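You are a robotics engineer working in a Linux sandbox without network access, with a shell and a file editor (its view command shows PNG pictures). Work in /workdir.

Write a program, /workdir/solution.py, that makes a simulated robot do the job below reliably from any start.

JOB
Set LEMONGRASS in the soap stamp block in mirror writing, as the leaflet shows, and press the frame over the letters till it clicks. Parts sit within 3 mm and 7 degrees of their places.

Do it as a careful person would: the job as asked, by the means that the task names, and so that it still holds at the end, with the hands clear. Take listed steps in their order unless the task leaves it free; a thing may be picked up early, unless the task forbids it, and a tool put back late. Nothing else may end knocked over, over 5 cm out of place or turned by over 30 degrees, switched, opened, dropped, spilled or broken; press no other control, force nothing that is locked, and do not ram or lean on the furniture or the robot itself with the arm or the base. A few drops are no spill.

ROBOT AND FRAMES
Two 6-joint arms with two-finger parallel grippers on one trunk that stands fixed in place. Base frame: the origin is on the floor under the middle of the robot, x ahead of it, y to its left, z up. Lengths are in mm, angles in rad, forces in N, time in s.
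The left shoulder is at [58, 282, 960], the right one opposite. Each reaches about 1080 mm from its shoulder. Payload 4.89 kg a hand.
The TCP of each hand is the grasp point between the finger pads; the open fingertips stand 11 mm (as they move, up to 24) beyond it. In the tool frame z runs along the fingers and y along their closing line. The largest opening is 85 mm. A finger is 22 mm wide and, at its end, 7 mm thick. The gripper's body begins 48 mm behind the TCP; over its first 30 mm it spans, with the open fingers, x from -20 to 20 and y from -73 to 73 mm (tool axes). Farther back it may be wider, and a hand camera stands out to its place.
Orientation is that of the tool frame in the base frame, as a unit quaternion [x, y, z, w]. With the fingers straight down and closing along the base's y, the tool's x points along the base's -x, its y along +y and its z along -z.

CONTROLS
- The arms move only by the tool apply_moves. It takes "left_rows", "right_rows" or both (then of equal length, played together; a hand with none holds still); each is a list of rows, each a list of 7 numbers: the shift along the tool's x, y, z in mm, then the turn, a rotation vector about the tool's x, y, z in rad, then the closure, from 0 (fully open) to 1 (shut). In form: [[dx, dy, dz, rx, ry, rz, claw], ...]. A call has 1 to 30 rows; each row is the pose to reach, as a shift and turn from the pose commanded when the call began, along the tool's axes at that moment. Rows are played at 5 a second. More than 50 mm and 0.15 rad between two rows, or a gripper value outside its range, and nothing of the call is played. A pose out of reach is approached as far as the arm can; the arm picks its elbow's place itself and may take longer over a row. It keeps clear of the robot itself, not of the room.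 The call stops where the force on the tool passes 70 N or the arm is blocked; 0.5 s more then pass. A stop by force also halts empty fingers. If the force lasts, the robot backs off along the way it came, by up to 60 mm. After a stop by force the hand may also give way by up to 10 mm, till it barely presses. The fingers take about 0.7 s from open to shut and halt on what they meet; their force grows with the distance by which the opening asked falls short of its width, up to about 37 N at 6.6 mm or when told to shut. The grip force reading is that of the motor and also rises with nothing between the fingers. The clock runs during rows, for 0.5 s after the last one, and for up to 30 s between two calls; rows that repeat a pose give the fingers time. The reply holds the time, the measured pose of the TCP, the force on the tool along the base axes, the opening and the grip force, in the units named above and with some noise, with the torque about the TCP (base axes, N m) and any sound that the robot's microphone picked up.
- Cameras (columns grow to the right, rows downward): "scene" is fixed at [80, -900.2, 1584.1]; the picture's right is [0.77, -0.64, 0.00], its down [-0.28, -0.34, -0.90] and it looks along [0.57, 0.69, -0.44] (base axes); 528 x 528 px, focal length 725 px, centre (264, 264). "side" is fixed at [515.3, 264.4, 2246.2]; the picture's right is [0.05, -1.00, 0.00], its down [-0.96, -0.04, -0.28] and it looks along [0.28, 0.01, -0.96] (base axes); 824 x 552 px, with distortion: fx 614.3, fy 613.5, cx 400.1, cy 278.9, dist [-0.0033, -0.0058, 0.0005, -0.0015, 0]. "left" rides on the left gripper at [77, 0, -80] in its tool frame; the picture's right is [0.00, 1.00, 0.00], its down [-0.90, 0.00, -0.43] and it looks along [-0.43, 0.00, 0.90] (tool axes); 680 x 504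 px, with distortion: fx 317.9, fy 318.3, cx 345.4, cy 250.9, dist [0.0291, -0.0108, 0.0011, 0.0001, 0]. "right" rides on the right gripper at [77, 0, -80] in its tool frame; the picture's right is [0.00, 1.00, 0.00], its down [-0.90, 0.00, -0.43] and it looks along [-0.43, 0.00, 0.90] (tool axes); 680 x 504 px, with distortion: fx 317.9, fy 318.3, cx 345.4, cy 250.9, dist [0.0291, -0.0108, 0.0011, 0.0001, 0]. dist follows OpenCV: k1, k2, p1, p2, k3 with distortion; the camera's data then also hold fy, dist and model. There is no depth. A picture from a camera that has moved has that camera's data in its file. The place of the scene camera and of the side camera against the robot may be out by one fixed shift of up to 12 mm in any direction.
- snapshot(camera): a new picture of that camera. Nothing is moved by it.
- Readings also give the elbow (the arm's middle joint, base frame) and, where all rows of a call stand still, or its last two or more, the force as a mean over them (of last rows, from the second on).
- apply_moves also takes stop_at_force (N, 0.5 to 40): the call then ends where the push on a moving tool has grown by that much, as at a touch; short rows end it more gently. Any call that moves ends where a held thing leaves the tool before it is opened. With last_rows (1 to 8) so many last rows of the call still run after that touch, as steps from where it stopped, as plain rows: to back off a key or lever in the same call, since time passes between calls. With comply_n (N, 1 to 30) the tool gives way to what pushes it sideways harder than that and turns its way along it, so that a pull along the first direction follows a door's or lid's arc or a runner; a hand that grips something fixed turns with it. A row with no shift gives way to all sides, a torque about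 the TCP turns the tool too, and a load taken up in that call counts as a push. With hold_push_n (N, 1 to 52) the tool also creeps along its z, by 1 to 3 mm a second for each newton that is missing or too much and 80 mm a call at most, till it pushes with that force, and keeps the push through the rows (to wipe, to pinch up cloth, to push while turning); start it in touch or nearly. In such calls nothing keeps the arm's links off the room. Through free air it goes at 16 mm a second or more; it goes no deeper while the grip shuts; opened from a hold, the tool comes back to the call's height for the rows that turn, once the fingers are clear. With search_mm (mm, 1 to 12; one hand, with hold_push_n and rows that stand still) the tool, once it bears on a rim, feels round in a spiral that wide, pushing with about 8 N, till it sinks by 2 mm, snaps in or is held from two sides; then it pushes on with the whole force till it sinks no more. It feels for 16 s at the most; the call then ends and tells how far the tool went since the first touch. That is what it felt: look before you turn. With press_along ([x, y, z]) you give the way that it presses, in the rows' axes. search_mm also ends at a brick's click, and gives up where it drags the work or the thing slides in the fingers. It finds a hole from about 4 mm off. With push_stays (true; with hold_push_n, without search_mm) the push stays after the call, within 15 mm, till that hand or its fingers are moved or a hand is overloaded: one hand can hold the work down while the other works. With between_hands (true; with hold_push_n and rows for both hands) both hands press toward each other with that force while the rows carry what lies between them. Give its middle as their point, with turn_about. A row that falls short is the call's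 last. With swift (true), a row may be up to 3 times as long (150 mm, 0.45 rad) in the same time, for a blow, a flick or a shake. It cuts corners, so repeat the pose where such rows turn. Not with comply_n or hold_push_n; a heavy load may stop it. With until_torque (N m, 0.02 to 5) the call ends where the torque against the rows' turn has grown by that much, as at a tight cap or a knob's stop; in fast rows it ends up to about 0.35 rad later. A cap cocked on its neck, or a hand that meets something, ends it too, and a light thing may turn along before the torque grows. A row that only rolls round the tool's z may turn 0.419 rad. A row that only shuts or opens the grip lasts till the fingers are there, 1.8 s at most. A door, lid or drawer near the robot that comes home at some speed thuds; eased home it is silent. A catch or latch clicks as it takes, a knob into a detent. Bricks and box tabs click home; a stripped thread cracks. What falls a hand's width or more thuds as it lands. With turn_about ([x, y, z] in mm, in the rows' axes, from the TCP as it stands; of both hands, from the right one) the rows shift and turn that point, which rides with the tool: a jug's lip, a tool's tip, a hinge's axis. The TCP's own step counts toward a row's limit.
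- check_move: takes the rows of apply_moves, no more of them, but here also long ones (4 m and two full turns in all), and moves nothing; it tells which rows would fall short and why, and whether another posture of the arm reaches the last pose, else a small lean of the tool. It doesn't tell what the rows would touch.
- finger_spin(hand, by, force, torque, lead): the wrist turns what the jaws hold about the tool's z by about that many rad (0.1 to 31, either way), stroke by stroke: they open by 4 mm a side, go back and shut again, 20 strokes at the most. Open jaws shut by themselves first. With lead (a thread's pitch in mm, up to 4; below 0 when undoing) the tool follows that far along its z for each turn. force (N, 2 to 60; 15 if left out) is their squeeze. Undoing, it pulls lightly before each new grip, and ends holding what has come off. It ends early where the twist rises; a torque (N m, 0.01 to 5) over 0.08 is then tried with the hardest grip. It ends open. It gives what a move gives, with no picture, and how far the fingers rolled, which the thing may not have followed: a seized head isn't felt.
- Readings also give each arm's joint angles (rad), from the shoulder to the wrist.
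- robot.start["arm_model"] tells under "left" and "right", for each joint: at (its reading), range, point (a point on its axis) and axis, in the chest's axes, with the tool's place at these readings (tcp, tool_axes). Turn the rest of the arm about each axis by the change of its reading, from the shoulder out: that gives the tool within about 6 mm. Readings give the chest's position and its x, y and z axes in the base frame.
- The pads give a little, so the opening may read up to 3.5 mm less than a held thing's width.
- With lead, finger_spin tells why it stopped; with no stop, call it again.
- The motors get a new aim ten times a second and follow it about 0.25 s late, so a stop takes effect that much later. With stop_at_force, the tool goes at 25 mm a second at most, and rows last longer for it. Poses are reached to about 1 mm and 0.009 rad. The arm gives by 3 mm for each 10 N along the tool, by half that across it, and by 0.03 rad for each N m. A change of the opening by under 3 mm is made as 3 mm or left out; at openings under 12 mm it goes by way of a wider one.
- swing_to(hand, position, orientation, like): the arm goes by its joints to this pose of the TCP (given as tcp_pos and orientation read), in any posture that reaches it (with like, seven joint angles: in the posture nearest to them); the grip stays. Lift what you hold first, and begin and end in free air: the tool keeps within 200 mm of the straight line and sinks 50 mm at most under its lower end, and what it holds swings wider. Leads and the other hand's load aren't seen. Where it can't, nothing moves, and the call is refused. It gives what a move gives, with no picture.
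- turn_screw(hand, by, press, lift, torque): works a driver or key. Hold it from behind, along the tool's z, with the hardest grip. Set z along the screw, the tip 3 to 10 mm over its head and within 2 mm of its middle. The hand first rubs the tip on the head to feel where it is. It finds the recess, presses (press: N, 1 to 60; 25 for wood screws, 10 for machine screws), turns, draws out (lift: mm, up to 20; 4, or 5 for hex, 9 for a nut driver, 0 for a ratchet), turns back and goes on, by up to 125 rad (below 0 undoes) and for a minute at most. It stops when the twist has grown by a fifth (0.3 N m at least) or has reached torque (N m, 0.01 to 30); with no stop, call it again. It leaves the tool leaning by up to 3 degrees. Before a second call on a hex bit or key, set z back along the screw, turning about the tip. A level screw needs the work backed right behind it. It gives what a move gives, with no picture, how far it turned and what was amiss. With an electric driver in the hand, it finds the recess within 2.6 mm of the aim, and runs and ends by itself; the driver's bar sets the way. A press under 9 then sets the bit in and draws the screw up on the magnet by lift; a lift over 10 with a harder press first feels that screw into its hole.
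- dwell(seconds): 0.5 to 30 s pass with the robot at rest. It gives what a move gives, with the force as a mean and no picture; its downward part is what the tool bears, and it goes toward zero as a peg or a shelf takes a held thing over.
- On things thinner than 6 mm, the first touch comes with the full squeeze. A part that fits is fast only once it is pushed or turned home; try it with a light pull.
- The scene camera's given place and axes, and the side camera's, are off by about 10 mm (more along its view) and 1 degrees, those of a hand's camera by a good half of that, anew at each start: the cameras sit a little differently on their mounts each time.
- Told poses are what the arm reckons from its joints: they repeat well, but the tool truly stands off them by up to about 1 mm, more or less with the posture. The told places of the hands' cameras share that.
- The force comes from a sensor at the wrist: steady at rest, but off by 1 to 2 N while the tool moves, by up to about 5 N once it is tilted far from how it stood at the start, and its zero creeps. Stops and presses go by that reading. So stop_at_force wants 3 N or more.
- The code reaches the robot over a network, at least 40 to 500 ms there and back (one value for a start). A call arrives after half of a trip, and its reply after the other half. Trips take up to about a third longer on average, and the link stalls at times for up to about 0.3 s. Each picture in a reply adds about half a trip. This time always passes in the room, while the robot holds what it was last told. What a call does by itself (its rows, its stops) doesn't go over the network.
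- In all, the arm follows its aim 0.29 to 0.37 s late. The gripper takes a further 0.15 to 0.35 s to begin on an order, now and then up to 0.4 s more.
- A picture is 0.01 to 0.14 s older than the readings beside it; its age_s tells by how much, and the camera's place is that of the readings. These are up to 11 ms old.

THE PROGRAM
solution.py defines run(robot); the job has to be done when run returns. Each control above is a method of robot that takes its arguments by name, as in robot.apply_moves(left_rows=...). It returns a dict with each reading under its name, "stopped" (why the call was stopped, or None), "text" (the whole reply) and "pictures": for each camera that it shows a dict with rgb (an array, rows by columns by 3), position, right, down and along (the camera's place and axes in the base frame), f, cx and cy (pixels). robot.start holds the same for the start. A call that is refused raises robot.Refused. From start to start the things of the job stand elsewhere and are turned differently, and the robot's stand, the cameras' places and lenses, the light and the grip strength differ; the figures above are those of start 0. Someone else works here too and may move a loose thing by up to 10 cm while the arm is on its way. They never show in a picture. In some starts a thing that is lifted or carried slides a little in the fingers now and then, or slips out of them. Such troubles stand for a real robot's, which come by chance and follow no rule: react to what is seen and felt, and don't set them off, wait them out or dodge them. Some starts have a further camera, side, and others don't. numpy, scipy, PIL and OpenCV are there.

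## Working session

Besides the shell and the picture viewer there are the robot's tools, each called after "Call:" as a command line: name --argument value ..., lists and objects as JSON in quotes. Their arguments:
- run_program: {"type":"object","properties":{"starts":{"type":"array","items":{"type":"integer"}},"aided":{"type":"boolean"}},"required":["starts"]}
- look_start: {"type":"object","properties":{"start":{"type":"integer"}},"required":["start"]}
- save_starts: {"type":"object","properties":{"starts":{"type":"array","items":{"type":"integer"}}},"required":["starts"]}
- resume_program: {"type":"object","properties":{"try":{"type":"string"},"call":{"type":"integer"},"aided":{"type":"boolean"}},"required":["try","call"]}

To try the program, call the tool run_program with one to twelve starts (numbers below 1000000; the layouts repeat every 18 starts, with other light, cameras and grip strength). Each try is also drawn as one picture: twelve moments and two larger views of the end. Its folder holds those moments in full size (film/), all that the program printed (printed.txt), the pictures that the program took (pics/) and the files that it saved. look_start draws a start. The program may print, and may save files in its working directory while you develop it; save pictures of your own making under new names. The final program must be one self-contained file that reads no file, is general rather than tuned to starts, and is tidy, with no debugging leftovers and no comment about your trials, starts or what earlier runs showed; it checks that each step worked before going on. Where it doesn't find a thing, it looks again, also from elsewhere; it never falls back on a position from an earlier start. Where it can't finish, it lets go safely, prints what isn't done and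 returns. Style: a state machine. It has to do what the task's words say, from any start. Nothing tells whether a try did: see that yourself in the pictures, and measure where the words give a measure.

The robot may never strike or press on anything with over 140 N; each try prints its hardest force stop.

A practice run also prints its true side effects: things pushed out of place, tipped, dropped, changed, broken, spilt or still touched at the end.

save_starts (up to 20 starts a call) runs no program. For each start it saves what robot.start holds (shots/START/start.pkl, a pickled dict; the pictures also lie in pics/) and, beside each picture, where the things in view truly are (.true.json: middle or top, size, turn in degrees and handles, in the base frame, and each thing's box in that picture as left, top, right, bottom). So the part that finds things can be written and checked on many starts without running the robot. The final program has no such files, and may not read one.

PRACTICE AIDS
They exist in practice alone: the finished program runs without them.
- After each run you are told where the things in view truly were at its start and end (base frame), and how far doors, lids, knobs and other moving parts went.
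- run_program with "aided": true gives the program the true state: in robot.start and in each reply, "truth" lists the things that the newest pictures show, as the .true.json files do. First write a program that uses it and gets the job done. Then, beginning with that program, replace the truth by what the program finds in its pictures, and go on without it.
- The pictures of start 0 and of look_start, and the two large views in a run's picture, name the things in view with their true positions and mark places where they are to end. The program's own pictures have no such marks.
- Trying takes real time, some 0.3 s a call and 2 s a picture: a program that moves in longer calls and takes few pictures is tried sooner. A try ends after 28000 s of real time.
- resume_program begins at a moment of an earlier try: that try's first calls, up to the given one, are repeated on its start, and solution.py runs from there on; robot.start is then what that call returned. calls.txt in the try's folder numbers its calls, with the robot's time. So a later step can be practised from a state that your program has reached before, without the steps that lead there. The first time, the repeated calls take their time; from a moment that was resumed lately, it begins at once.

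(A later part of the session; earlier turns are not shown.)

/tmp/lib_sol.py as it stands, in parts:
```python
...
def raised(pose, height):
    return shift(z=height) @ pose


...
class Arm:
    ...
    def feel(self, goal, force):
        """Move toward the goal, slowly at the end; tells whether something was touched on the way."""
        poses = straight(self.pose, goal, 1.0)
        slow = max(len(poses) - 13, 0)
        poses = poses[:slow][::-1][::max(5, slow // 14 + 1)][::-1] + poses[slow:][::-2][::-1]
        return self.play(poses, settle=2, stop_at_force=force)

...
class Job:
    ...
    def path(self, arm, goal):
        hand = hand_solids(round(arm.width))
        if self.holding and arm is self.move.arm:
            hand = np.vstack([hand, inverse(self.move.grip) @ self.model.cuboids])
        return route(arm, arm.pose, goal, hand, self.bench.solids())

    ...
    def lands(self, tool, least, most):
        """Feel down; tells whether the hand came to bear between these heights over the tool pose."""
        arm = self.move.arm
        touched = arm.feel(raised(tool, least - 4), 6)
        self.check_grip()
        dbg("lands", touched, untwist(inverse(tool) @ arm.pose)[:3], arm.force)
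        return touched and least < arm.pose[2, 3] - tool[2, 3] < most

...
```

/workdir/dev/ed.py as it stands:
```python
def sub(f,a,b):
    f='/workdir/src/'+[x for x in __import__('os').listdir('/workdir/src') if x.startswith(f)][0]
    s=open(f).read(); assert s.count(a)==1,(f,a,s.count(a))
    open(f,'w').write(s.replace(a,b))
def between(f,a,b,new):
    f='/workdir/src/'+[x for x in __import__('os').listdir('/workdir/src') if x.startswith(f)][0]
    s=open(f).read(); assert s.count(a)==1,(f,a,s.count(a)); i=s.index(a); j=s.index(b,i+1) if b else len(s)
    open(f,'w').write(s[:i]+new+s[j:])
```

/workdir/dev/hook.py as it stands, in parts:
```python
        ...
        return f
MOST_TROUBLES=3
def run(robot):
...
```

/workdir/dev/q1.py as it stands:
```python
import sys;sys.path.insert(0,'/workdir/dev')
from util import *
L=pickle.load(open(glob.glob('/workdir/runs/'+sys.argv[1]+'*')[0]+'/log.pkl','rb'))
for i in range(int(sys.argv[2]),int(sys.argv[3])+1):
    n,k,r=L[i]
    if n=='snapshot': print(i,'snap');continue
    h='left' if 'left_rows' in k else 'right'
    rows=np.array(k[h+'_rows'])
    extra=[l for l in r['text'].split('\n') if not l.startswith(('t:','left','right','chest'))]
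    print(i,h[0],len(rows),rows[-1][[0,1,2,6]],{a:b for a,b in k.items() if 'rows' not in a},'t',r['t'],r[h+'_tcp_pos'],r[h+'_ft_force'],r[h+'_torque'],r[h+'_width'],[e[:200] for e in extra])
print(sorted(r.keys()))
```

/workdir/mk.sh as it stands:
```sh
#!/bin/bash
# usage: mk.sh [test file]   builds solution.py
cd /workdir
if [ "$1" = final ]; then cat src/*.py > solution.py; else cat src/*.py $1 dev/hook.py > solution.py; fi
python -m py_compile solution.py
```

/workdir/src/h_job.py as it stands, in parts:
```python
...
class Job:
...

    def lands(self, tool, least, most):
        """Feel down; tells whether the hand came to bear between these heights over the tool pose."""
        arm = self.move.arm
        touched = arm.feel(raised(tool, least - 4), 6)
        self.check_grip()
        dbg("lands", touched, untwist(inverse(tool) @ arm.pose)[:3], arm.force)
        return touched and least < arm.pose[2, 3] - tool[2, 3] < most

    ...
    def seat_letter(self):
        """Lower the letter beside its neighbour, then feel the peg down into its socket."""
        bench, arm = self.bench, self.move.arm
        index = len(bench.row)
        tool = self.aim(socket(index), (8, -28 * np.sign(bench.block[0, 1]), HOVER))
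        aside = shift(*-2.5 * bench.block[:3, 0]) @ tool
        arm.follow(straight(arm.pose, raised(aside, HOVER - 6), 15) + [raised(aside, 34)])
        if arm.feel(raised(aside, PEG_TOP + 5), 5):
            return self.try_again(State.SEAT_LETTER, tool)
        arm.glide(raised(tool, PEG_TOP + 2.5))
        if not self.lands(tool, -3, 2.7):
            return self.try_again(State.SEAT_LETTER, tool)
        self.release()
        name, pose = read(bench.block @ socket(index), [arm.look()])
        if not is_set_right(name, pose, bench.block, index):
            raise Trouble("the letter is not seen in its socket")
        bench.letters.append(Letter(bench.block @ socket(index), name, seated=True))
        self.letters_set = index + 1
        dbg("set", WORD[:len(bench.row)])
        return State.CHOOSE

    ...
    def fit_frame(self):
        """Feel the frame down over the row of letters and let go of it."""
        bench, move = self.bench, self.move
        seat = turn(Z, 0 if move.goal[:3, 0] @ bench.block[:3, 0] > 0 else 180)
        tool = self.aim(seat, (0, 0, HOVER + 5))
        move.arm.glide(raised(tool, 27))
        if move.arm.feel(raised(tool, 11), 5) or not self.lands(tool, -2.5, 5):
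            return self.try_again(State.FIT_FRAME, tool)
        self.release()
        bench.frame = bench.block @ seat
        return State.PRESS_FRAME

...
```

Call:
run_program --starts '[8,10,14,1]'

```text
start 8: the program ran to its end; ended at 695 s after 347 calls; force stops 0; side effects: none; picture: runs/013_start8/film.png
truly, at the start (base frame, mm): soap stamp block middle [677.0, 28.0, 910.0], turned -91.0 degrees; letter l middle [728.0, -310.0, 907.0], turned -108.0 degrees; letter e middle [708.0, 215.0, 924.0], turned 90.0 degrees; letter m middle [652.0, 170.0, 924.0], turned -90.0 degrees; letter o middle [708.0, 170.0, 924.0], turned -90.0 degrees; letter n middle [703.0, -238.0, 924.0], turned -85.0 degrees; letter g middle [695.0, -149.0, 924.0], turned 95.0 degrees; letter r middle [652.0, 260.0, 924.0], turned -90.0 degrees; letter a middle [640.0, -154.0, 924.0], turned -85.0 degrees; letter s middle [652.0, 215.0, 924.0], turned -90.0 degrees; letter s middle [699.0, -194.0, 924.0], turned -85.0 degrees; stamp frame middle [565.0, 43.0, 910.0], turned -85.0 degrees; letter p middle [647.0, -243.0, 924.0], turned -85.0 degrees; letter t middle [708.0, 260.0, 924.0], turned -90.0 degrees; brown letter holder middle [680.0, 215.0, 909.0], turned -90.0 degrees; beige letter holder middle [671.0, -196.0, 909.0], turned -85.0 degrees
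truly, at the end (base frame, mm): soap stamp block middle [677.0, 28.0, 910.0], turned -91.0 degrees; letter l middle [676.0, -44.0, 926.0], turned -91.0 degrees; letter e middle [676.0, -28.0, 926.0], turned -91.0 degrees; letter m middle [677.0, -12.0, 926.0], turned -91.0 degrees; letter o middle [677.0, 4.0, 926.0], turned -91.0 degrees; letter n middle [677.0, 20.0, 926.0], turned -91.0 degrees; letter g middle [678.0, 35.0, 926.0], turned -91.0 degrees; letter r middle [678.0, 52.0, 926.0], turned -91.0 degrees; letter a middle [678.0, 68.0, 926.0], turned -91.0 degrees; letter s middle [679.0, 99.0, 926.0], turned -91.0 degrees; letter s middle [679.0, 84.0, 926.0], turned -91.0 degrees; stamp frame middle [677.0, 28.0, 927.0], turned -91.0 degrees; letter p middle [648.0, -243.0, 924.0], turned -85.0 degrees
[347] Done: LEMONGRASS is set and the frame has clicked home.
cpu 22 pics 80

start 10: the program ran to its end; ended at 861 s after 420 calls; force stops 0; side effects: none; picture: runs/013_start10/film.png
truly, at the start (base frame, mm): soap stamp block middle [837.0, -51.0, 910.0], turned -84.0 degrees; letter l middle [766.0, -242.0, 924.0], turned -89.0 degrees; letter e middle [852.0, 169.0, 924.0], turned 92.0 degrees; letter m middle [798.0, 122.0, 924.0], turned -88.0 degrees; letter o middle [854.0, 124.0, 924.0], turned -88.0 degrees; letter n middle [824.0, -285.0, 924.0], turned -89.0 degrees; letter g middle [821.0, -195.0, 924.0], turned 91.0 degrees; letter r middle [769.0, 86.0, 914.0], turned 72.0 degrees; letter a middle [765.0, -197.0, 924.0], turned -89.0 degrees; letter s middle [796.0, 167.0, 924.0], turned -88.0 degrees; letter s middle [822.0, -240.0, 924.0], turned -89.0 degrees; stamp frame middle [735.0, -40.0, 910.0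], turned -90.0 degrees; letter p middle [768.0, -287.0, 924.0], turned -89.0 degrees; beige letter holder middle [794.0, -241.0, 909.0], turned -89.0 degrees; narrow white tray middle [735.0, -40.0, 903.0], turned -90.0 degrees; brown letter holder middle [824.0, 168.0, 909.0], turned -88.0 degrees
truly, at the end (base frame, mm): soap stamp block middle [837.0, -51.0, 910.0], turned -84.0 degrees; letter l middle [844.0, -123.0, 926.0], turned -84.0 degrees; letter e middle [843.0, -107.0, 926.0], turned -84.0 degrees; letter m middle [841.0, -91.0, 926.0], turned -84.0 degrees; letter o middle [839.0, -75.0, 926.0], turned -84.0 degrees; letter n middle [838.0, -59.0, 926.0], turned -84.0 degrees; letter g middle [836.0, -43.0, 926.0], turned -84.0 degrees; letter r middle [834.0, -28.0, 926.0], turned -84.0 degrees; letter a middle [832.0, -12.0, 926.0], turned -84.0 degrees; letter s middle [830.0, 4.0, 926.0], turned -84.0 degrees; letter s middle [829.0, 20.0, 926.0], turned -84.0 degrees; stamp frame middle [837.0, -51.0, 927.0], turned -84.0 degrees
[74] SEAT_LETTER: the part has slipped from the fingers
[420] Done: LEMONGRASS is set and the frame has clicked home.
cpu 29 pics 102

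start 14: the program ran to its end; ended at 1140 s after 491 calls; force stops 0; side effects: none; picture: runs/013_start14/film.png
truly, at the start (base frame, mm): soap stamp block middle [699.0, -53.0, 910.0], turned -92.0 degrees; letter l middle [643.0, -270.0, 924.0], turned -87.0 degrees; letter e middle [707.0, 169.0, 924.0], turned 87.0 degrees; letter m middle [588.0, 69.0, 911.0], turned 133.0 degrees; letter o middle [705.0, 124.0, 924.0], turned -93.0 degrees; letter n middle [782.0, -317.0, 911.0], turned -93.0 degrees; letter g middle [697.0, -222.0, 924.0], turned 93.0 degrees; letter r middle [654.0, 217.0, 924.0], turned -93.0 degrees; letter a middle [641.0, -225.0, 924.0], turned -87.0 degrees; letter s middle [651.0, 172.0, 924.0], turned -93.0 degrees; letter s middle [699.0, -267.0, 924.0], turned -87.0 degrees; stamp frame middle [554.0, -99.0, 910.0], turned -89.0 degrees; narrow white tray middle [554.0, -99.0, 903.0], turned -89.0 degrees; letter p middle [646.0, -315.0, 924.0], turned -87.0 degrees; letter t middle [709.0, 214.0, 924.0], turned -93.0 degrees; brown letter holder middle [679.0, 171.0, 909.0], turned -93.0 degrees
truly, at the end (base frame, mm): soap stamp block middle [699.0, -53.0, 910.0], turned -92.0 degrees; letter l middle [696.0, -125.0, 926.0], turned -92.0 degrees; letter e middle [697.0, -109.0, 926.0], turned -92.0 degrees; letter m middle [697.0, -93.0, 926.0], turned -92.0 degrees; letter o middle [698.0, -77.0, 926.0], turned -92.0 degrees; letter n middle [699.0, -61.0, 926.0], turned -92.0 degrees; letter g middle [699.0, -45.0, 926.0], turned -92.0 degrees; letter r middle [700.0, -29.0, 926.0], turned -92.0 degrees; letter a middle [701.0, -13.0, 926.0], turned -92.0 degrees; letter s middle [702.0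, 19.0, 926.0], turned -92.0 degrees; letter s middle [701.0, 3.0, 926.0], turned -92.0 degrees; stamp frame middle [699.0, -53.0, 927.0], turned -92.0 degrees; letter p middle [646.0, -315.0, 924.0], turned -87.0 degrees; beige letter holder middle [672.0, -269.0, 909.0], turned -87.0 degrees
[169] PICK_LETTER: the fingers did not close on the part
[491] Done: LEMONGRASS is set and the frame has clicked home.
cpu 35 pics 120

start 1: the program ran to its end; ended at 860 s after 377 calls; force stops 0; side effects: none; picture: runs/013_start1/film.png
truly, at the start (base frame, mm): soap stamp block middle [784.0, -49.0, 910.0], turned -99.0 degrees; letter l middle [748.0, -240.0, 924.0], turned -91.0 degrees; letter e middle [679.0, 183.0, 907.0], turned -33.0 degrees; letter m middle [752.0, 120.0, 924.0], turned -90.0 degrees; letter o middle [808.0, 120.0, 924.0], turned -90.0 degrees; letter n middle [803.0, -286.0, 924.0], turned -91.0 degrees; letter g middle [805.0, -196.0, 924.0], turned 89.0 degrees; letter r middle [722.0, 287.0, 907.0], turned -35.0 degrees; letter a middle [784.0, -354.0, 907.0], turned -23.0 degrees; letter s middle [752.0, 165.0, 924.0], turned -90.0 degrees; letter s middle [804.0, -241.0, 924.0], turned -91.0 degrees; stamp frame middle [664.0, -16.0, 910.0], turned -89.0 degrees; letter t middle [808.0, 210.0, 924.0], turned -90.0 degrees; letter p middle [747.0, -285.0, 924.0], turned -91.0 degrees; brown letter holder middle [780.0, 165.0, 909.0], turned -90.0 degrees; narrow white tray middle [664.0, -16.0, 903.0], turned -89.0 degrees
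truly, at the end (base frame, mm): soap stamp block middle [783.0, -49.0, 910.0], turned -99.0 degrees; letter l middle [772.0, -120.0, 926.0], turned -100.0 degrees; letter e middle [774.0, -105.0, 926.0], turned -99.0 degrees; letter m middle [777.0, -89.0, 926.0], turned -99.0 degrees; letter o middle [779.0, -73.0, 926.0], turned -99.0 degrees; letter n middle [782.0, -57.0, 926.0], turned -100.0 degrees; letter g middle [785.0, -41.0, 926.0], turned -99.0 degrees; letter r middle [787.0, -26.0, 926.0], turned -99.0 degrees; letter a middle [790.0, -10.0, 926.0], turned -99.0 degrees; letter s middle [795.0, 22.0, 926.0], turned -100.0 degrees; letter s middle [792.0, 6.0, 926.0], turned -99.0 degrees; stamp frame middle [783.0, -49.0, 927.0], turned -100.0 degrees
[377] Done: LEMONGRASS is set and the frame has clicked home.
cpu 24 pics 88
```

```bash
cd /workdir; sed -n '1,/set L$/p' runs/013_start10/debug.txt | cut -c1-170; echo; awk -F'[][]' '$2>150 && $2<260' runs/013_start14/debug.txt | cut -c1-170; grep -hE "AGAIN|press|on frame|stamp" runs/013*/debug.txt; python dev/q1.py 013_start10 68 76 | cut -c1-250
```

```text
[24] cal right [2.0 3.2 -13.8 -0.3 0.1 0.2] <0.87 n3854 8.1 1.7 -0.5 0.0 0.0 -0.1> <0.80 n2379 5.4 2.0 -0.8 -0.0 0.0 -0.3>
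[35] cal left [-4.6 -1.8 -9.6 -1.0 0.7 0.2] <0.92 n3388 -0.0 -1.4 0.7 0.0 -0.0 -0.1> <0.80 n2013 0.1 -1.1 0.6 0.0 0.0 -0.1>
[48] block <0.89 n8682 -0.0 1.1 -0.0 0.0 -0.0 0.1>
[48] find frame <0.77 n1732 0.1 -0.7 -0.4 0.0 -0.0 -0.2> <0.78 n1732 0.1 -0.7 -0.4 0.0 -0.0 -0.2>
[57] letters: T S E M O A G L S P N R
[62] pick L right <0.92 n62 0.0 -0.5 0.1 0.0 -0.0 0.5>
[66] take 18.0 17.7 [0.1 -0.1 -0.2] [-0.1 -0.2 0.4]
[69] in hand <0.98 n16 -0.3 0.0 -0.2 0.0 -0.2 -0.0> <0.99 n16 -0.6 0.0 0.1 0.0 0.1 -0.0>
[69] block <0.89 n324 0.1 0.0 -0.0 0.0 -0.0 0.1>
[72] AGAIN SEAT_LETTER
[74] SEAT_LETTER: the part has slipped from the fingers
[120] block <0.81 n6429 -0.3 0.9 -0.0 -0.0 -0.0 0.2>
[120] find frame <0.68 n1586 -2.1 1.1 3.6 0.0 0.0 -0.1> <0.65 n1588 -2.5 1.0 3.7 0.2 1.5 -0.1>
[136] letters: T S E M O A G S P N ? R
[139] pick None right <0.82 n92 -0.3 -0.4 -0.0 -0.0 -0.0 0.6>
[143] take 18.0 17.7 [-0.3 0.1 0.3] [0.3 1.0 2.0]
[147] in hand <0.19 n20 0.0 0.2 -0.0 -0.1 0.0 0.0> <0.65 n29 2.4 0.2 1.3 -0.1 -0.9 0.0>
[149] down [0.3 0.6 0.0] [-1.3 -2.1 3.7] stopped in row 13 (right hand): the force on the tool changed by as much as was asked; the commanded pose now lies on the row's l
[158] stands L [-0.1 -0.0 -0.5 -0.0 0.0 178.9]
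[161] pick L right <0.96 n74 0.2 0.3 -0.0 -0.0 -0.0 -0.0>
[165] take 18.0 17.7 [-0.3 0.2 0.1] [-0.1 0.3 0.5]
[168] in hand <0.11 n17 0.0 0.1 -0.0 -0.0 0.0 0.0> <0.98 n21 0.7 0.2 1.7 -0.0 -0.3 -0.0>
[168] block <0.96 n270 -0.2 -0.4 -0.0 0.0 -0.0 0.1>
[172] lands True [0.3 0.4 -0.9] [-0.1 -0.1 0.8]
[175] set L

[158] stands M [0.1 0.9 0.4 0.0 0.0 179.0]
[164] pick M right <0.85 n78 0.5 -0.2 0.0 0.0 -0.0 0.2>
[168] take 0.0 17.7 [-0.4 0.0 0.4] [-0.6 -0.6 0.4]
[169] PICK_LETTER: the fingers did not close on the part
[214] block <0.91 n7250 0.0 -0.4 -0.0 0.0 -0.0 -0.0>
[214] find frame <0.63 n1606 0.2 0.5 -0.8 0.0 -0.0 -0.1> <0.64 n1606 2.4 1.7 3.3 0.0 -0.9 -0.1>
[221] letters: L* E* A G S P R T S O ? ?
[224] pick None left <0.96 n85 0.2 0.1 0.1 0.0 -0.0 0.0>
[228] take 18.0 17.7 [-0.2 -0.1 -0.3] [-0.6 -0.6 1.1]
[231] in hand <0.95 n43 0.3 0.2 0.1 0.0 -0.0 -0.2> <0.93 n44 0.2 0.2 0.2 0.0 -0.0 -0.2>
[233] down [-0.1 -0.5 0.5] [-0.5 0.1 1.0] stopped in row 12 (left hand): the force on the tool changed by as much as was asked; the commanded pose now lies on the row's l
[242] stands None [-0.1 0.2 -0.3 -0.3 -0.0 0.0]
[247] pick None right <0.89 n48 -0.3 -0.0 0.0 0.0 0.0 0.0>
[251] take 14.9 14.6 [-0.2 -0.0 -0.3] [0.6 0.1 -3.1]
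[255] in hand <0.66 n21 0.6 0.3 0.2 -0.1 0.0 0.1> <0.76 n22 1.2 0.3 -0.5 -0.1 -0.4 0.1>
[257] down [0.6 -0.2 -0.0] [0.7 0.3 -2.5] stopped in row 12 (right hand): the force on the tool changed by as much as was asked; the commanded pose now lies on the row's 
[365] on frame True [0.0 -0.3 -1.5]
[366] press 25 [-0.2 0.3 -0.2] [-1.8 -1.5 25.5] True
[374] stamp 10 <0.67 n642 0.0 -0.2 -1.2 -0.0 0.0 -0.2> [-0.1 0.0 -0.3]
[72] AGAIN SEAT_LETTER
[407] on frame True [0.7 0.0 -1.6]
[408] press 25 [0.7 0.3 -1.1] [-0.8 -1.1 24.6] False
[409] press 38 [0.5 -0.2 -0.1] [-2.2 -1.7 38.2] True
[417] stamp 10 <0.65 n718 0.3 0.0 -1.2 0.0 0.0 -0.2> [-0.0 0.3 -1.2]
[361] AGAIN SEAT_LETTER
[479] on frame True [-0.1 0.4 -0.8]
[480] press 25 [0.5 0.8 -0.4] [-1.9 -1.2 25.9] False
[481] press 38 [0.5 -0.2 0.4] [-5.5 -3.3 37.9] True
[489] stamp 10 <0.68 n705 0.3 -0.1 -1.3 -0.0 0.0 0.1> [0.1 0.3 -1.3]
[135] AGAIN SEAT_LETTER
[159] AGAIN SEAT_LETTER
[240] AGAIN SEAT_LETTER
[336] on frame True [-0.1 0.2 -1.3]
[337] press 25 [-0.1 -0.1 0.4] [-3.5 2.8 26.7] True
[345] stamp 10 <0.54 n629 -0.1 -0.0 0.2 0.0 0.0 -0.5> [0.0 -0.1 0.2]
68 r 5 [105.84  54.09  -1.42   1.  ] {} t 140.4 [818.1, -133.0, 998.9] [0.0, -0.5, -0.1] [0.07, -0.02, 0.02] 18.0 []
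69 snap
70 r 4 [10.55 27.45 15.73  1.  ] {} t 142.2 [843.8, -119.8, 983.1] [-0.2, 0.0, 0.2] [-0.01, -0.04, 0.03] 18.0 []
71 r 11 [ 0.08  0.52 21.34  1.  ] {'stop_at_force': 5} t 144.4 [843.9, -119.5, 970.0] [0.0, -0.3, -0.3] [0.04, 0.0, 0.02] 0.0 ['stopped in row 8 (right hand): the held thing left the tool; the commanded pose is now the measured one']
72 r 3 [  0.34  -0.06 -29.26   1.  ] {} t 145.8 [843.9, -119.4, 999.4] [-0.3, -0.3, -0.1] [0.05, -0.05, 0.0] 0.0 []
73 r 2 [-10.36 -27.74   0.08   1.  ] {} t 147.0 [817.5, -132.7, 1000.0] [0.3, 0.0, 0.4] [0.01, 0.02, 0.02] 0.0 []
74 snap
75 r 21 [-234.53 -364.91 -153.91    1.  ] {} t 152.3 [482.4, -410.2, 1149.8] [0.2, 0.5, -0.2] [-0.05, 0.03, 0.0] 0.0 []
76 r 6 [ 58.57 -90.53 -40.65   1.  ] {} t 154.3 [400.4, -480.2, 1189.7] [0.3, 0.3, 0.2] [-0.03, 0.03, 0.01] 0.0 []
['chest axes', 'chest position', 'left_elbow', 'left_finger_force', 'left_ft_force', 'left_joint angles', 'left_orientation', 'left_tcp_pos', 'left_torque', 'left_width', 'pictures', "right joints allow a turn about the tool's z of", 'right_elbow', '
```

```bash
cd /workdir && grep -B5 -A4 AGAIN runs/013_start1/debug.txt runs/013_start14/debug.txt -h | cut -c1-150; python dev/q1.py 013_start1/ 132 135 | cut -c1-250; sed -n '/\[214\]/,/set LEM$/p' runs/013_start14/debug.txt | grep -E "stands|pick"
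```

```text
[348] pick G right <0.89 n65 -0.4 -0.2 0.1 -0.0 0.0 0.1>
[352] take 18.0 17.7 [0.3 0.6 -0.2] [0.1 0.1 0.8]
[356] in hand <0.60 n19 0.2 0.0 0.2 0.0 0.1 -0.0> <0.62 n20 0.0 0.0 0.6 0.0 -0.0 -0.0>
[356] block <0.93 n404 0.2 -0.2 -0.0 -0.0 0.0 -0.1>
[360] lands True [-0.1 -0.8 -3.2] [-1.3 -0.6 0.2]
[361] AGAIN SEAT_LETTER
[363] in hand <0.66 n20 -0.1 0.2 0.0 -0.0 -0.0 -0.0> <0.74 n20 -0.4 0.4 0.4 -0.1 0.2 -0.1>
[363] block <0.94 n405 -0.2 -0.0 -0.0 0.0 0.0 0.0>
[367] lands True [-0.8 -0.4 0.9] [-1.4 -2.2 2.0]
[370] set LEMONG
[224] pick None left <0.96 n85 0.2 0.1 0.1 0.0 -0.0 0.0>
[242] stands None [-0.1 0.2 -0.3 -0.3 -0.0 0.0]
[247] pick None right <0.89 n48 -0.3 -0.0 0.0 0.0 0.0 0.0>
[266] stands N [-0.2 -0.8 -0.5 0.0 0.0 178.9]
[270] pick None left <0.85 n92 -0.3 -0.1 0.0 -0.0 -0.0 0.0>
[288] stands M [0.3 -0.4 0.4 -0.0 -0.0 -179.0]
[293] pick M right <0.84 n77 0.3 0.1 0.0 0.0 0.0 -0.1>Traceback (most recent call last):
  File "/workdir/dev/q1.py", line 3, in <module>
    L=pickle.load(open(glob.glob('/workdir/runs/'+sys.argv[1]+'*')[0]+'/log.pkl','rb'))
                  ~~~~^^^^^^^^^^^^^^^^^^^^^^^^^^^^^^^^^^^^^^^^^^^^^^^^^^^^^^^^^^^^^^^^
FileNotFoundError: [Errno 2] No such file or directory: '/workdir/runs/013_start1/film/log.pkl'
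```

```bash
cd /workdir && sed -i "s#glob.glob('/workdir/runs/'+sys.argv\[1\]+'\*')\[0\]#'/workdir/runs/'+sys.argv[1]#; /sorted(r.keys/d" dev/q1.py; ls runs/013_start1; grep -a -B4 -A3 AGAIN runs/013_start1/debug.txt | cut -c1-150; python dev/q1.py 013_start1 132 135 | cut -c1-250;  python dev/q1.py 013_start14 357 361 | cut -c1-250; grep -h lands runs/013*/debug.txt | awk '{print $3,$4,$5,$6}' | tr '\n' ';'
```

```text
cal.pkl
calls.txt
debug.txt
film
film.png
log.pkl
pics
printed.txt
solution.py
132 snap
133 r 13 [19.12 23.91 -1.56  0.  ] {} t 299.4 [680.4, -180.0, 998.5] [0.7, -0.1, -0.1] [0.01, 0.11, 0.01] 84.8 []
134 snap
135 r 12 [18.31 24.84 -1.85  0.  ] {} t 303.2 [661.4, -155.0, 998.2] [1.0, -0.1, -0.5] [0.03, 0.15, 0.04] 84.8 []
357 r 5 [10.05 28.58 15.14  1.  ] {} t 844.9 [700.7, -37.4, 984.6] [-0.2, 0.0, 0.6] [0.02, -0.03, 0.03] 18.0 []
358 r 11 [ 0.34  0.04 22.24  1.  ] {'stop_at_force': 5} t 848.0 [700.3, -37.4, 962.5] [0.0, -0.4, 0.3] [0.07, -0.03, 0.04] 18.0 []
359 r 2 [-2.36  0.25  2.65  1.  ] {} t 849.4 [700.5, -39.9, 959.4] [-0.1, 0.3, 0.2] [-0.02, -0.03, 0.03] 18.0 []
360 r 10 [ 0.19  0.04 16.54  1.  ] {'stop_at_force': 6} t 851.5 [699.7, -39.8, 953.1] [-1.3, -0.6, 0.2] [0.03, -0.11, 0.03] 18.0 ["stopped in row 6 (right hand): the force on the tool changed by as much as was asked; the commanded pose now lies on th
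361 r 4 [ -0.2   -0.33 -46.76   1.  ] {} t 853.2 [700.1, -39.1, 1000.1] [0.0, -0.1, -0.2] [0.04, -0.01, 0.0] 18.0 []
True [0.1 0.2 1.0];True [-0.2 -0.0 -0.4];True [0.8 0.2 -0.6];True [0.3 -0.5 -1.1];True [-0.1 -0.2 0.6];True [0.0 -0.2 1.0];True [-0.1 -0.4 -0.9];True [-0.4 -0.3 0.7];True [-0.2 0.1 0.4];True [0.1 -0.1 -1.7];True [-0.0 -0.1 -1.2];True [0.3 0.4 -0.9];True [-0.3 0.0 0.9];True [-0.1 -0.1 0.2];True [-0.2 -0.3 1.1];True [0.1 0.2 0.3];True [-0.6 0.0 1.0];True [0.3 -0.2 -1.5];True [-0.6 -0.3 0.1];True [0.0 0.2 0.7];True [-0.1 0.2 0.4];True [0.3 0.4 -1.0];True [-0.1 -0.5 -1.5];True [-0.5 -0.2 0.0];True [0.6 -0.1 -0.6];True [-0.1 -0.2 0.3];True [0.2 0.3 -0.0];True [-0.1 -0.8 -3.2];True [-0.8 -0.4 0.9];True [-0.4 0.3 0.0];True [-0.2 -0.2 -0.0];True [-0.1 -0.0 0.1];True [-0.9 0.1 -0.1];True [0.3 0.3 -0.3];True [0.2 -0.3 0.3];True [-0.2 0.0 -5.1];True [-0.3 -0.1 -1.4];True [0.1 -0.0 -5.0];True [-0.1 -0.4 -0.7];True [-0.1 -0.4 -1.0];True [0.1 -0.1 0.4];True [0.0 0.1 0.0];True [0.5 -0.1 -5.6];True [-0.1 -0.3 -1.1];True [-0.1 0.2 0.7];True [-0.4 -0.1 0.5];True [-0.1 0.7 -1.2];True [-1.0 0.3 -3.3];
```

```bash
cd /workdir && grep -a -B3 -A3 AGAIN runs/013_start8/debug.txt | cut -c1-150; python dev/q1.py 013_start8 133 134 | cut -c1-170;python dev/q1.py 013_start8 158 158 | cut -c1-170;python dev/q1.py 013_start8 239 239 | cut -c1-170; grep -h "cal " runs/013_start8/debug.txt
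```

```text
[130] in hand <0.68 n17 -0.4 0.0 -0.2 0.0 -0.2 -0.1> <0.72 n17 -0.2 0.1 -0.7 -0.0 0.2 -0.1>
[130] block <0.82 n347 0.7 -0.5 -0.1 0.0 -0.0 -0.0>
[134] lands True [-0.2 0.0 -5.1] [0.2 0.3 0.3]
[135] AGAIN SEAT_LETTER
[137] in hand <0.83 n17 -0.1 0.2 -0.0 -0.0 0.1 -0.0> <0.89 n17 -0.6 0.3 0.6 -0.1 0.4 -0.0>
[137] block <0.87 n343 -0.2 -0.2 -0.1 0.0 -0.0 0.1>
[141] lands True [-0.3 -0.1 -1.4] [-0.3 0.3 1.2]
--
[154] in hand <0.65 n18 -0.0 -0.0 -0.0 0.0 -0.1 -0.0> <0.64 n18 -0.0 -0.0 -0.0 0.0 -0.2 -0.0>
[154] block <0.87 n346 0.1 0.3 -0.0 -0.0 -0.0 0.0>
[158] lands True [0.1 -0.0 -5.0] [0.1 -0.5 -0.7]
[159] AGAIN SEAT_LETTER
[161] in hand <0.68 n19 0.3 0.0 0.3 -0.0 0.1 0.0> <0.71 n19 0.2 0.0 0.5 0.0 -0.3 -0.0>
[161] block <0.88 n342 0.1 0.0 -0.0 -0.0 -0.0 0.0>
[165] lands True [-0.1 -0.4 -0.7] [0.1 -0.5 0.7]
--
[235] in hand <0.70 n18 -0.2 0.1 -0.0 0.0 0.0 -0.1> <0.70 n18 -0.6 0.1 0.4 0.0 0.6 -0.1>
[235] block <0.84 n402 0.9 -1.5 -0.0 -0.0 0.0 0.0>
[239] lands True [0.5 -0.1 -5.6] [0.5 -0.2 0.7]
[240] AGAIN SEAT_LETTER
[242] in hand <0.69 n18 0.1 0.1 0.1 -0.0 0.1 -0.0> <0.71 n19 -0.3 0.1 0.6 -0.0 0.4 -0.0>
[242] block <0.80 n403 0.0 0.3 -0.0 -0.0 0.0 -0.0>
[246] lands True [-0.1 -0.3 -1.1] [-0.5 -0.3 1.6]
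133 l 2 [-2.95 -0.01  3.59  1.  ] {} t 272.7 [676.9, -24.4, 958.2] [0.0, 0.3, 0.2] [-0.03, 0.0, 0.02] 18.0 []
134 l 10 [ 0.73 -0.25 16.33  1.  ] {'stop_at_force': 6} t 274.4 [676.7, -23.8, 954.0] [0.2, 0.3, 0.3] [-0.04, 0.06, 0.01] 18.0 ["stopped in row 5 (left hand): the force o
158 l 10 [ 0.5  -0.22 16.86  1.  ] {'stop_at_force': 6} t 316.4 [677.1, -8.2, 954.8] [0.1, -0.5, -0.7] [0.08, 0.01, 0.0] 18.0 ["stopped in row 5 (left hand): the force on
239 l 10 [-0.15  0.43 17.33  1.  ] {'stop_at_force': 6} t 484.4 [678.3, 56.1, 954.6] [0.5, -0.2, 0.7] [0.04, 0.08, 0.01] 18.0 ["stopped in row 5 (left hand): the force on
[24] cal right [1.6 -1.1 -4.1 -0.4 0.1 0.8] <0.95 n3700 6.0 -0.1 -0.9 0.0 0.0 0.2> <0.73 n1836 3.6 2.1 -0.8 -0.0 -0.0 0.2>
[36] cal left [1.1 4.1 7.2 -0.0 -0.3 -0.4] <0.93 n3807 0.3 -0.0 1.3 -0.0 0.0 0.0> <0.70 n1850 0.3 0.1 0.9 -0.0 -0.0 -0.0>
```

```bash
cd /workdir && python - <<'E'
import sys;sys.path.insert(0,'dev')
from ed import *
sub('h','def lands(self, tool, least, most):','def lands(self, tool, force, least, most):')
sub('h','arm.feel(raised(tool, least - 4), 6)','arm.feel(raised(tool, least - 0.7 * force), force)')
sub('h','self.lands(tool, -3, 2.7)','self.lands(tool, 11, -3, 2.9)')
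sub('h','self.lands(tool, -2.5, 5)','self.lands(tool, 6, -2.5, 5)')
E
sed -i 's/MOST_TROUBLES=3/MOST_TROUBLES=6/' dev/hook.py; ./mk.sh
```

```text
(no output)
```

Call:
run_program --starts '[11,12,0,6,3,15]'

```text
start 11: the program ran to its end; ended at 951 s after 472 calls; force stops 0; side effects: none; picture: runs/014_start11/film.png
truly, at the start (base frame, mm): soap stamp block middle [850.0, 10.0, 910.0], turned -90.0 degrees; letter l middle [802.0, -195.0, 924.0], turned -90.0 degrees; letter e middle [797.0, 136.0, 914.0], turned -90.0 degrees; letter m middle [765.0, 137.0, 914.0], turned 74.0 degrees; letter o middle [728.0, 222.0, 907.0], turned 121.0 degrees; letter n middle [805.0, -91.0, 907.0], turned 37.0 degrees; letter g middle [858.0, -150.0, 924.0], turned 90.0 degrees; letter r middle [802.0, 260.0, 924.0], turned -90.0 degrees; letter a middle [814.0, -315.0, 907.0], turned -129.0 degrees; letter s middle [802.0, 215.0, 924.0], turned -90.0 degrees; letter s middle [855.0, -109.0, 911.0], turned 36.0 degrees; stamp frame middle [718.0, -12.0, 910.0], turned -91.0 degrees; narrow white tray middle [718.0, -12.0, 903.0], turned -91.0 degrees; letter p middle [802.0, -240.0, 924.0], turned -90.0 degrees; beige letter holder middle [830.0, -195.0, 909.0], turned -90.0 degrees; brown letter holder middle [830.0, 215.0, 909.0], turned -90.0 degrees
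truly, at the end (base frame, mm): soap stamp block middle [850.0, 10.0, 910.0], turned -90.0 degrees; letter l middle [850.0, -62.0, 926.0], turned -90.0 degrees; letter e middle [850.0, -46.0, 926.0], turned -90.0 degrees; letter m middle [850.0, -30.0, 926.0], turned -90.0 degrees; letter o middle [850.0, -14.0, 926.0], turned -90.0 degrees; letter n middle [850.0, 2.0, 926.0], turned 90.0 degrees; letter g middle [850.0, 18.0, 926.0], turned -90.0 degrees; letter r middle [850.0, 34.0, 926.0], turned -90.0 degrees; letter a middle [850.0, 50.0, 926.0], turned -90.0 degrees; letter s middle [850.0, 66.0, 926.0], turned -90.0 degrees; letter s middle [850.0, 82.0, 926.0], turned 90.0 degrees; stamp frame middle [850.0, 10.0, 927.0], turned -90.0 degrees
[472] Done: LEMONGRASS is set and the frame has clicked home.
cpu 36 pics 109

start 12: the program ran to its end; ended at 1377 s after 667 calls; force stops 0; side effects: none; picture: runs/014_start12/film.png
truly, at the start (base frame, mm): soap stamp block middle [837.0, -53.0, 910.0], turned -82.0 degrees; letter l middle [802.0, -245.0, 924.0], turned -90.0 degrees; letter e middle [765.0, 194.0, 911.0], turned 177.0 degrees; letter m middle [802.0, 120.0, 924.0], turned -90.0 degrees; letter o middle [858.0, 120.0, 924.0], turned -90.0 degrees; letter n middle [858.0, -290.0, 924.0], turned -90.0 degrees; letter g middle [733.0, -232.0, 907.0], turned -146.0 degrees; letter r middle [876.0, 272.0, 907.0], turned 52.0 degrees; letter a middle [802.0, -200.0, 924.0], turned -90.0 degrees; letter s middle [850.0, 68.0, 907.0], turned -135.0 degrees; letter s middle [866.0, -400.0, 911.0], turned -22.0 degrees; stamp frame middle [735.0, -37.0, 910.0], turned -88.0 degrees; brown letter holder middle [830.0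, 165.0, 909.0], turned -90.0 degrees; letter t middle [858.0, 210.0, 924.0], turned -90.0 degrees; narrow white tray middle [735.0, -37.0, 903.0], turned -88.0 degrees; letter p middle [802.0, -290.0, 924.0], turned -90.0 degrees
truly, at the end (base frame, mm): soap stamp block middle [836.0, -53.0, 910.0], turned -82.0 degrees; letter l middle [846.0, -124.0, 926.0], turned -82.0 degrees; letter e middle [844.0, -109.0, 926.0], turned -82.0 degrees; letter m middle [842.0, -93.0, 926.0], turned -82.0 degrees; letter o middle [839.0, -77.0, 926.0], turned -83.0 degrees; letter n middle [837.0, -61.0, 926.0], turned -82.0 degrees; letter g middle [835.0, -45.0, 926.0], turned -83.0 degrees; letter r middle [833.0, -29.0, 926.0], turned -82.0 degrees; letter a middle [831.0, -13.0, 926.0], turned -83.0 degrees; letter s middle [829.0, 2.0, 926.0], turned 98.0 degrees; letter s middle [826.0, 18.0, 926.0], turned -82.0 degrees; stamp frame middle [836.0, -53.0, 927.0], turned -82.0 degrees
[155] PICK_LETTER: the fingers did not close on the part
[567] CHECK_STAMP: the stamp does not look finished
[617] CHECK_STAMP: the stamp does not look finished
[667] Done: LEMONGRASS is set and the frame has clicked home.
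cpu 51 pics 182

start 0: the program ran to its end; ended at 1229 s after 553 calls; force stops 0; side effects: none; picture: runs/014_start0/film.png
truly, at the start (base frame, mm): soap stamp block middle [793.0, -6.0, 910.0], turned -87.0 degrees; letter l middle [876.0, -292.0, 907.0], turned 180.0 degrees; letter e middle [807.0, 224.0, 924.0], turned 94.0 degrees; letter m middle [766.0, 136.0, 911.0], turned 104.0 degrees; letter o middle [810.0, 179.0, 924.0], turned -86.0 degrees; letter n middle [773.0, -309.0, 907.0], turned -57.0 degrees; letter g middle [652.0, -90.0, 911.0], turned 79.0 degrees; letter r middle [748.0, 265.0, 924.0], turned -86.0 degrees; letter a middle [752.0, -150.0, 924.0], turned -90.0 degrees; letter s middle [751.0, 220.0, 924.0], turned -86.0 degrees; letter s middle [808.0, -195.0, 924.0], turned -90.0 degrees; stamp frame middle [694.0, 22.0, 910.0], turned -98.0 degrees; brown letter holder middle [779.0, 222.0, 909.0], turned -86.0 degrees; letter t middle [803.0, 269.0, 924.0], turned -86.0 degrees; letter p middle [752.0, -240.0, 924.0], turned -90.0 degrees; narrow white tray middle [694.0, 22.0, 903.0], turned -98.0 degrees
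truly, at the end (base frame, mm): soap stamp block middle [793.0, -6.0, 910.0], turned -87.0 degrees; letter l middle [796.0, -78.0, 926.0], turned -87.0 degrees; letter e middle [796.0, -62.0, 926.0], turned -87.0 degrees; letter m middle [795.0, -46.0, 926.0], turned -87.0 degrees; letter o middle [794.0, -30.0, 926.0], turned -87.0 degrees; letter n middle [794.0, -13.0, 926.0], turned -87.0 degrees; letter g middle [793.0, 2.0, 926.0], turned -87.0 degrees; letter r middle [792.0, 18.0, 926.0], turned -87.0 degrees; letter a middle [791.0, 34.0, 926.0], turned -87.0 degrees; letter s middle [790.0, 50.0, 926.0], turned -87.0 degrees; letter s middle [789.0, 66.0, 926.0], turned -87.0 degrees; stamp frame middle [793.0, -6.0, 927.0], turned -87.0 degrees
[154] PICK_LETTER: the fingers did not close on the part
[553] Done: LEMONGRASS is set and the frame has clicked home.
cpu 39 pics 137

start 6: the program ran to its end; ended at 1021 s after 510 calls; force stops 0; side effects: none; picture: runs/014_start6/film.png
truly, at the start (base frame, mm): soap stamp block middle [783.0, 18.0, 910.0], turned 83.0 degrees; letter l middle [764.0, -107.0, 907.0], turned -147.0 degrees; letter e middle [808.0, 215.0, 924.0], turned 90.0 degrees; letter m middle [752.0, 170.0, 924.0], turned -90.0 degrees; letter o middle [808.0, 170.0, 924.0], turned -90.0 degrees; letter n middle [795.0, -240.0, 924.0], turned -81.0 degrees; letter g middle [781.0, -151.0, 924.0], turned 99.0 degrees; letter r middle [697.0, 324.0, 911.0], turned 34.0 degrees; letter a middle [725.0, -160.0, 924.0], turned -81.0 degrees; letter s middle [752.0, 215.0, 924.0], turned -90.0 degrees; letter s middle [788.0, -196.0, 924.0], turned -81.0 degrees; stamp frame middle [660.0, 9.0, 910.0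], turned -90.0 degrees; letter p middle [740.0, -249.0, 924.0], turned -81.0 degrees; narrow white tray middle [660.0, 9.0, 903.0], turned -90.0 degrees; beige letter holder middle [760.0, -200.0, 909.0], turned -81.0 degrees; brown letter holder middle [780.0, 215.0, 909.0], turned -90.0 degrees
truly, at the end (base frame, mm): soap stamp block middle [783.0, 18.0, 910.0], turned 83.0 degrees; letter l middle [764.0, -107.0, 907.0], turned -147.0 degrees; letter e middle [808.0, 215.0, 924.0], turned 90.0 degrees; letter m middle [752.0, 170.0, 924.0], turned -90.0 degrees; letter o middle [808.0, 170.0, 924.0], turned -90.0 degrees; letter n middle [795.0, -240.0, 924.0], turned -81.0 degrees; letter g middle [656.0, -144.0, 914.0], turned 100.0 degrees; letter r middle [657.0, 161.0, 914.0], turned -180.0 degrees; letter a middle [725.0, -160.0, 924.0], turned -81.0 degrees; letter s middle [752.0, 215.0, 924.0], turned -90.0 degrees; letter s middle [788.0, -196.0, 924.0], turned -81.0 degrees; stamp frame middle [660.0, 9.0, 910.0], turned -90.0 degrees
[113] CHOOSE: no L was found that the hands can take
[179] CHOOSE: no L was found that the hands can take
[242] CHOOSE: no L was found that the hands can take
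[308] CHOOSE: no L was found that the hands can take
[375] CHOOSE: no L was found that the hands can take
[440] CHOOSE: no L was found that the hands can take
[506] CHOOSE: no L was found that the hands can take
[506] Not done: 0 of 10 letters are set, and the frame is not pressed home.
cpu 57 pics 194

start 3: the program ran to its end; ended at 815 s after 361 calls; force stops 0; side effects: none; picture: runs/014_start3/film.png
truly, at the start (base frame, mm): soap stamp block middle [831.0, -106.0, 910.0], turned -96.0 degrees; letter l middle [792.0, -313.0, 924.0], turned -93.0 degrees; letter e middle [896.0, 202.0, 911.0], turned 98.0 degrees; letter m middle [820.0, 18.0, 911.0], turned -14.0 degrees; letter o middle [854.0, 71.0, 924.0], turned -89.0 degrees; letter n middle [845.0, -361.0, 924.0], turned -93.0 degrees; letter g middle [850.0, -271.0, 924.0], turned 87.0 degrees; letter r middle [797.0, 160.0, 924.0], turned -90.0 degrees; letter a middle [794.0, -268.0, 924.0], turned -93.0 degrees; letter s middle [797.0, 115.0, 924.0], turned -90.0 degrees; letter s middle [847.0, -316.0, 924.0], turned -93.0 degrees; stamp frame middle [729.0, -85.0, 910.0], turned -85.0 degrees; letter p middle [789.0, -358.0, 924.0], turned -93.0 degrees; narrow white tray middle [729.0, -85.0, 903.0], turned -85.0 degrees; beige letter holder middle [819.0, -314.0, 909.0], turned -93.0 degrees
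truly, at the end (base frame, mm): soap stamp block middle [832.0, -105.0, 910.0], turned -96.0 degrees; letter l middle [824.0, -176.0, 926.0], turned -96.0 degrees; letter e middle [826.0, -160.0, 926.0], turned -96.0 degrees; letter m middle [827.0, -145.0, 926.0], turned -97.0 degrees; letter o middle [829.0, -129.0, 926.0], turned -96.0 degrees; letter n middle [831.0, -113.0, 926.0], turned -96.0 degrees; letter g middle [832.0, -97.0, 926.0], turned -96.0 degrees; letter r middle [835.0, -82.0, 926.0], turned -96.0 degrees; letter a middle [836.0, -65.0, 926.0], turned -96.0 degrees; letter s middle [838.0, -49.0, 926.0], turned -97.0 degrees; letter s middle [839.0, -33.0, 926.0], turned -96.0 degrees; stamp frame middle [832.0, -105.0, 927.0], turned -96.0 degrees
[361] Done: LEMONGRASS is set and the frame has clicked home.
cpu 24 pics 84

start 15: the program ran to its end; ended at 809 s after 391 calls; force stops 0; side effects: none; picture: runs/014_start15/film.png
truly, at the start (base frame, mm): soap stamp block middle [800.0, 10.0, 910.0], turned -90.0 degrees; letter l middle [817.0, -105.0, 914.0], turned -180.0 degrees; letter e middle [845.0, 287.0, 914.0], turned -168.0 degrees; letter m middle [673.0, 244.0, 907.0], turned -176.0 degrees; letter o middle [808.0, 170.0, 924.0], turned -90.0 degrees; letter n middle [717.0, -302.0, 907.0], turned 120.0 degrees; letter g middle [808.0, -150.0, 924.0], turned 90.0 degrees; letter r middle [752.0, 260.0, 924.0], turned -90.0 degrees; letter a middle [752.0, -150.0, 924.0], turned -90.0 degrees; letter s middle [733.0, 136.0, 914.0], turned -92.0 degrees; letter s middle [683.0, -203.0, 911.0], turned -92.0 degrees; stamp frame middle [685.0, 10.0, 910.0], turned -90.0 degrees; letter p middle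 [752.0, -240.0, 924.0], turned -90.0 degrees; narrow white tray middle [685.0, 10.0, 903.0], turned -90.0 degrees; beige letter holder middle [780.0, -195.0, 909.0], turned -90.0 degrees; brown letter holder middle [780.0, 215.0, 909.0], turned -90.0 degrees
truly, at the end (base frame, mm): soap stamp block middle [800.0, 10.0, 910.0], turned -90.0 degrees; letter l middle [800.0, -62.0, 926.0], turned -90.0 degrees; letter e middle [800.0, -46.0, 926.0], turned -90.0 degrees; letter m middle [800.0, -30.0, 926.0], turned -90.0 degrees; letter o middle [800.0, -14.0, 926.0], turned -90.0 degrees; letter n middle [800.0, 2.0, 926.0], turned -90.0 degrees; letter g middle [800.0, 18.0, 926.0], turned -90.0 degrees; letter r middle [800.0, 34.0, 926.0], turned -90.0 degrees; letter a middle [800.0, 50.0, 926.0], turned -90.0 degrees; letter s middle [800.0, 66.0, 926.0], turned -90.0 degrees; letter s middle [800.0, 82.0, 926.0], turned 90.0 degrees; stamp frame middle [800.0, 10.0, 927.0], turned -90.0 degrees
[391] Done: LEMONGRASS is set and the frame has clicked home.
cpu 24 pics 97
```

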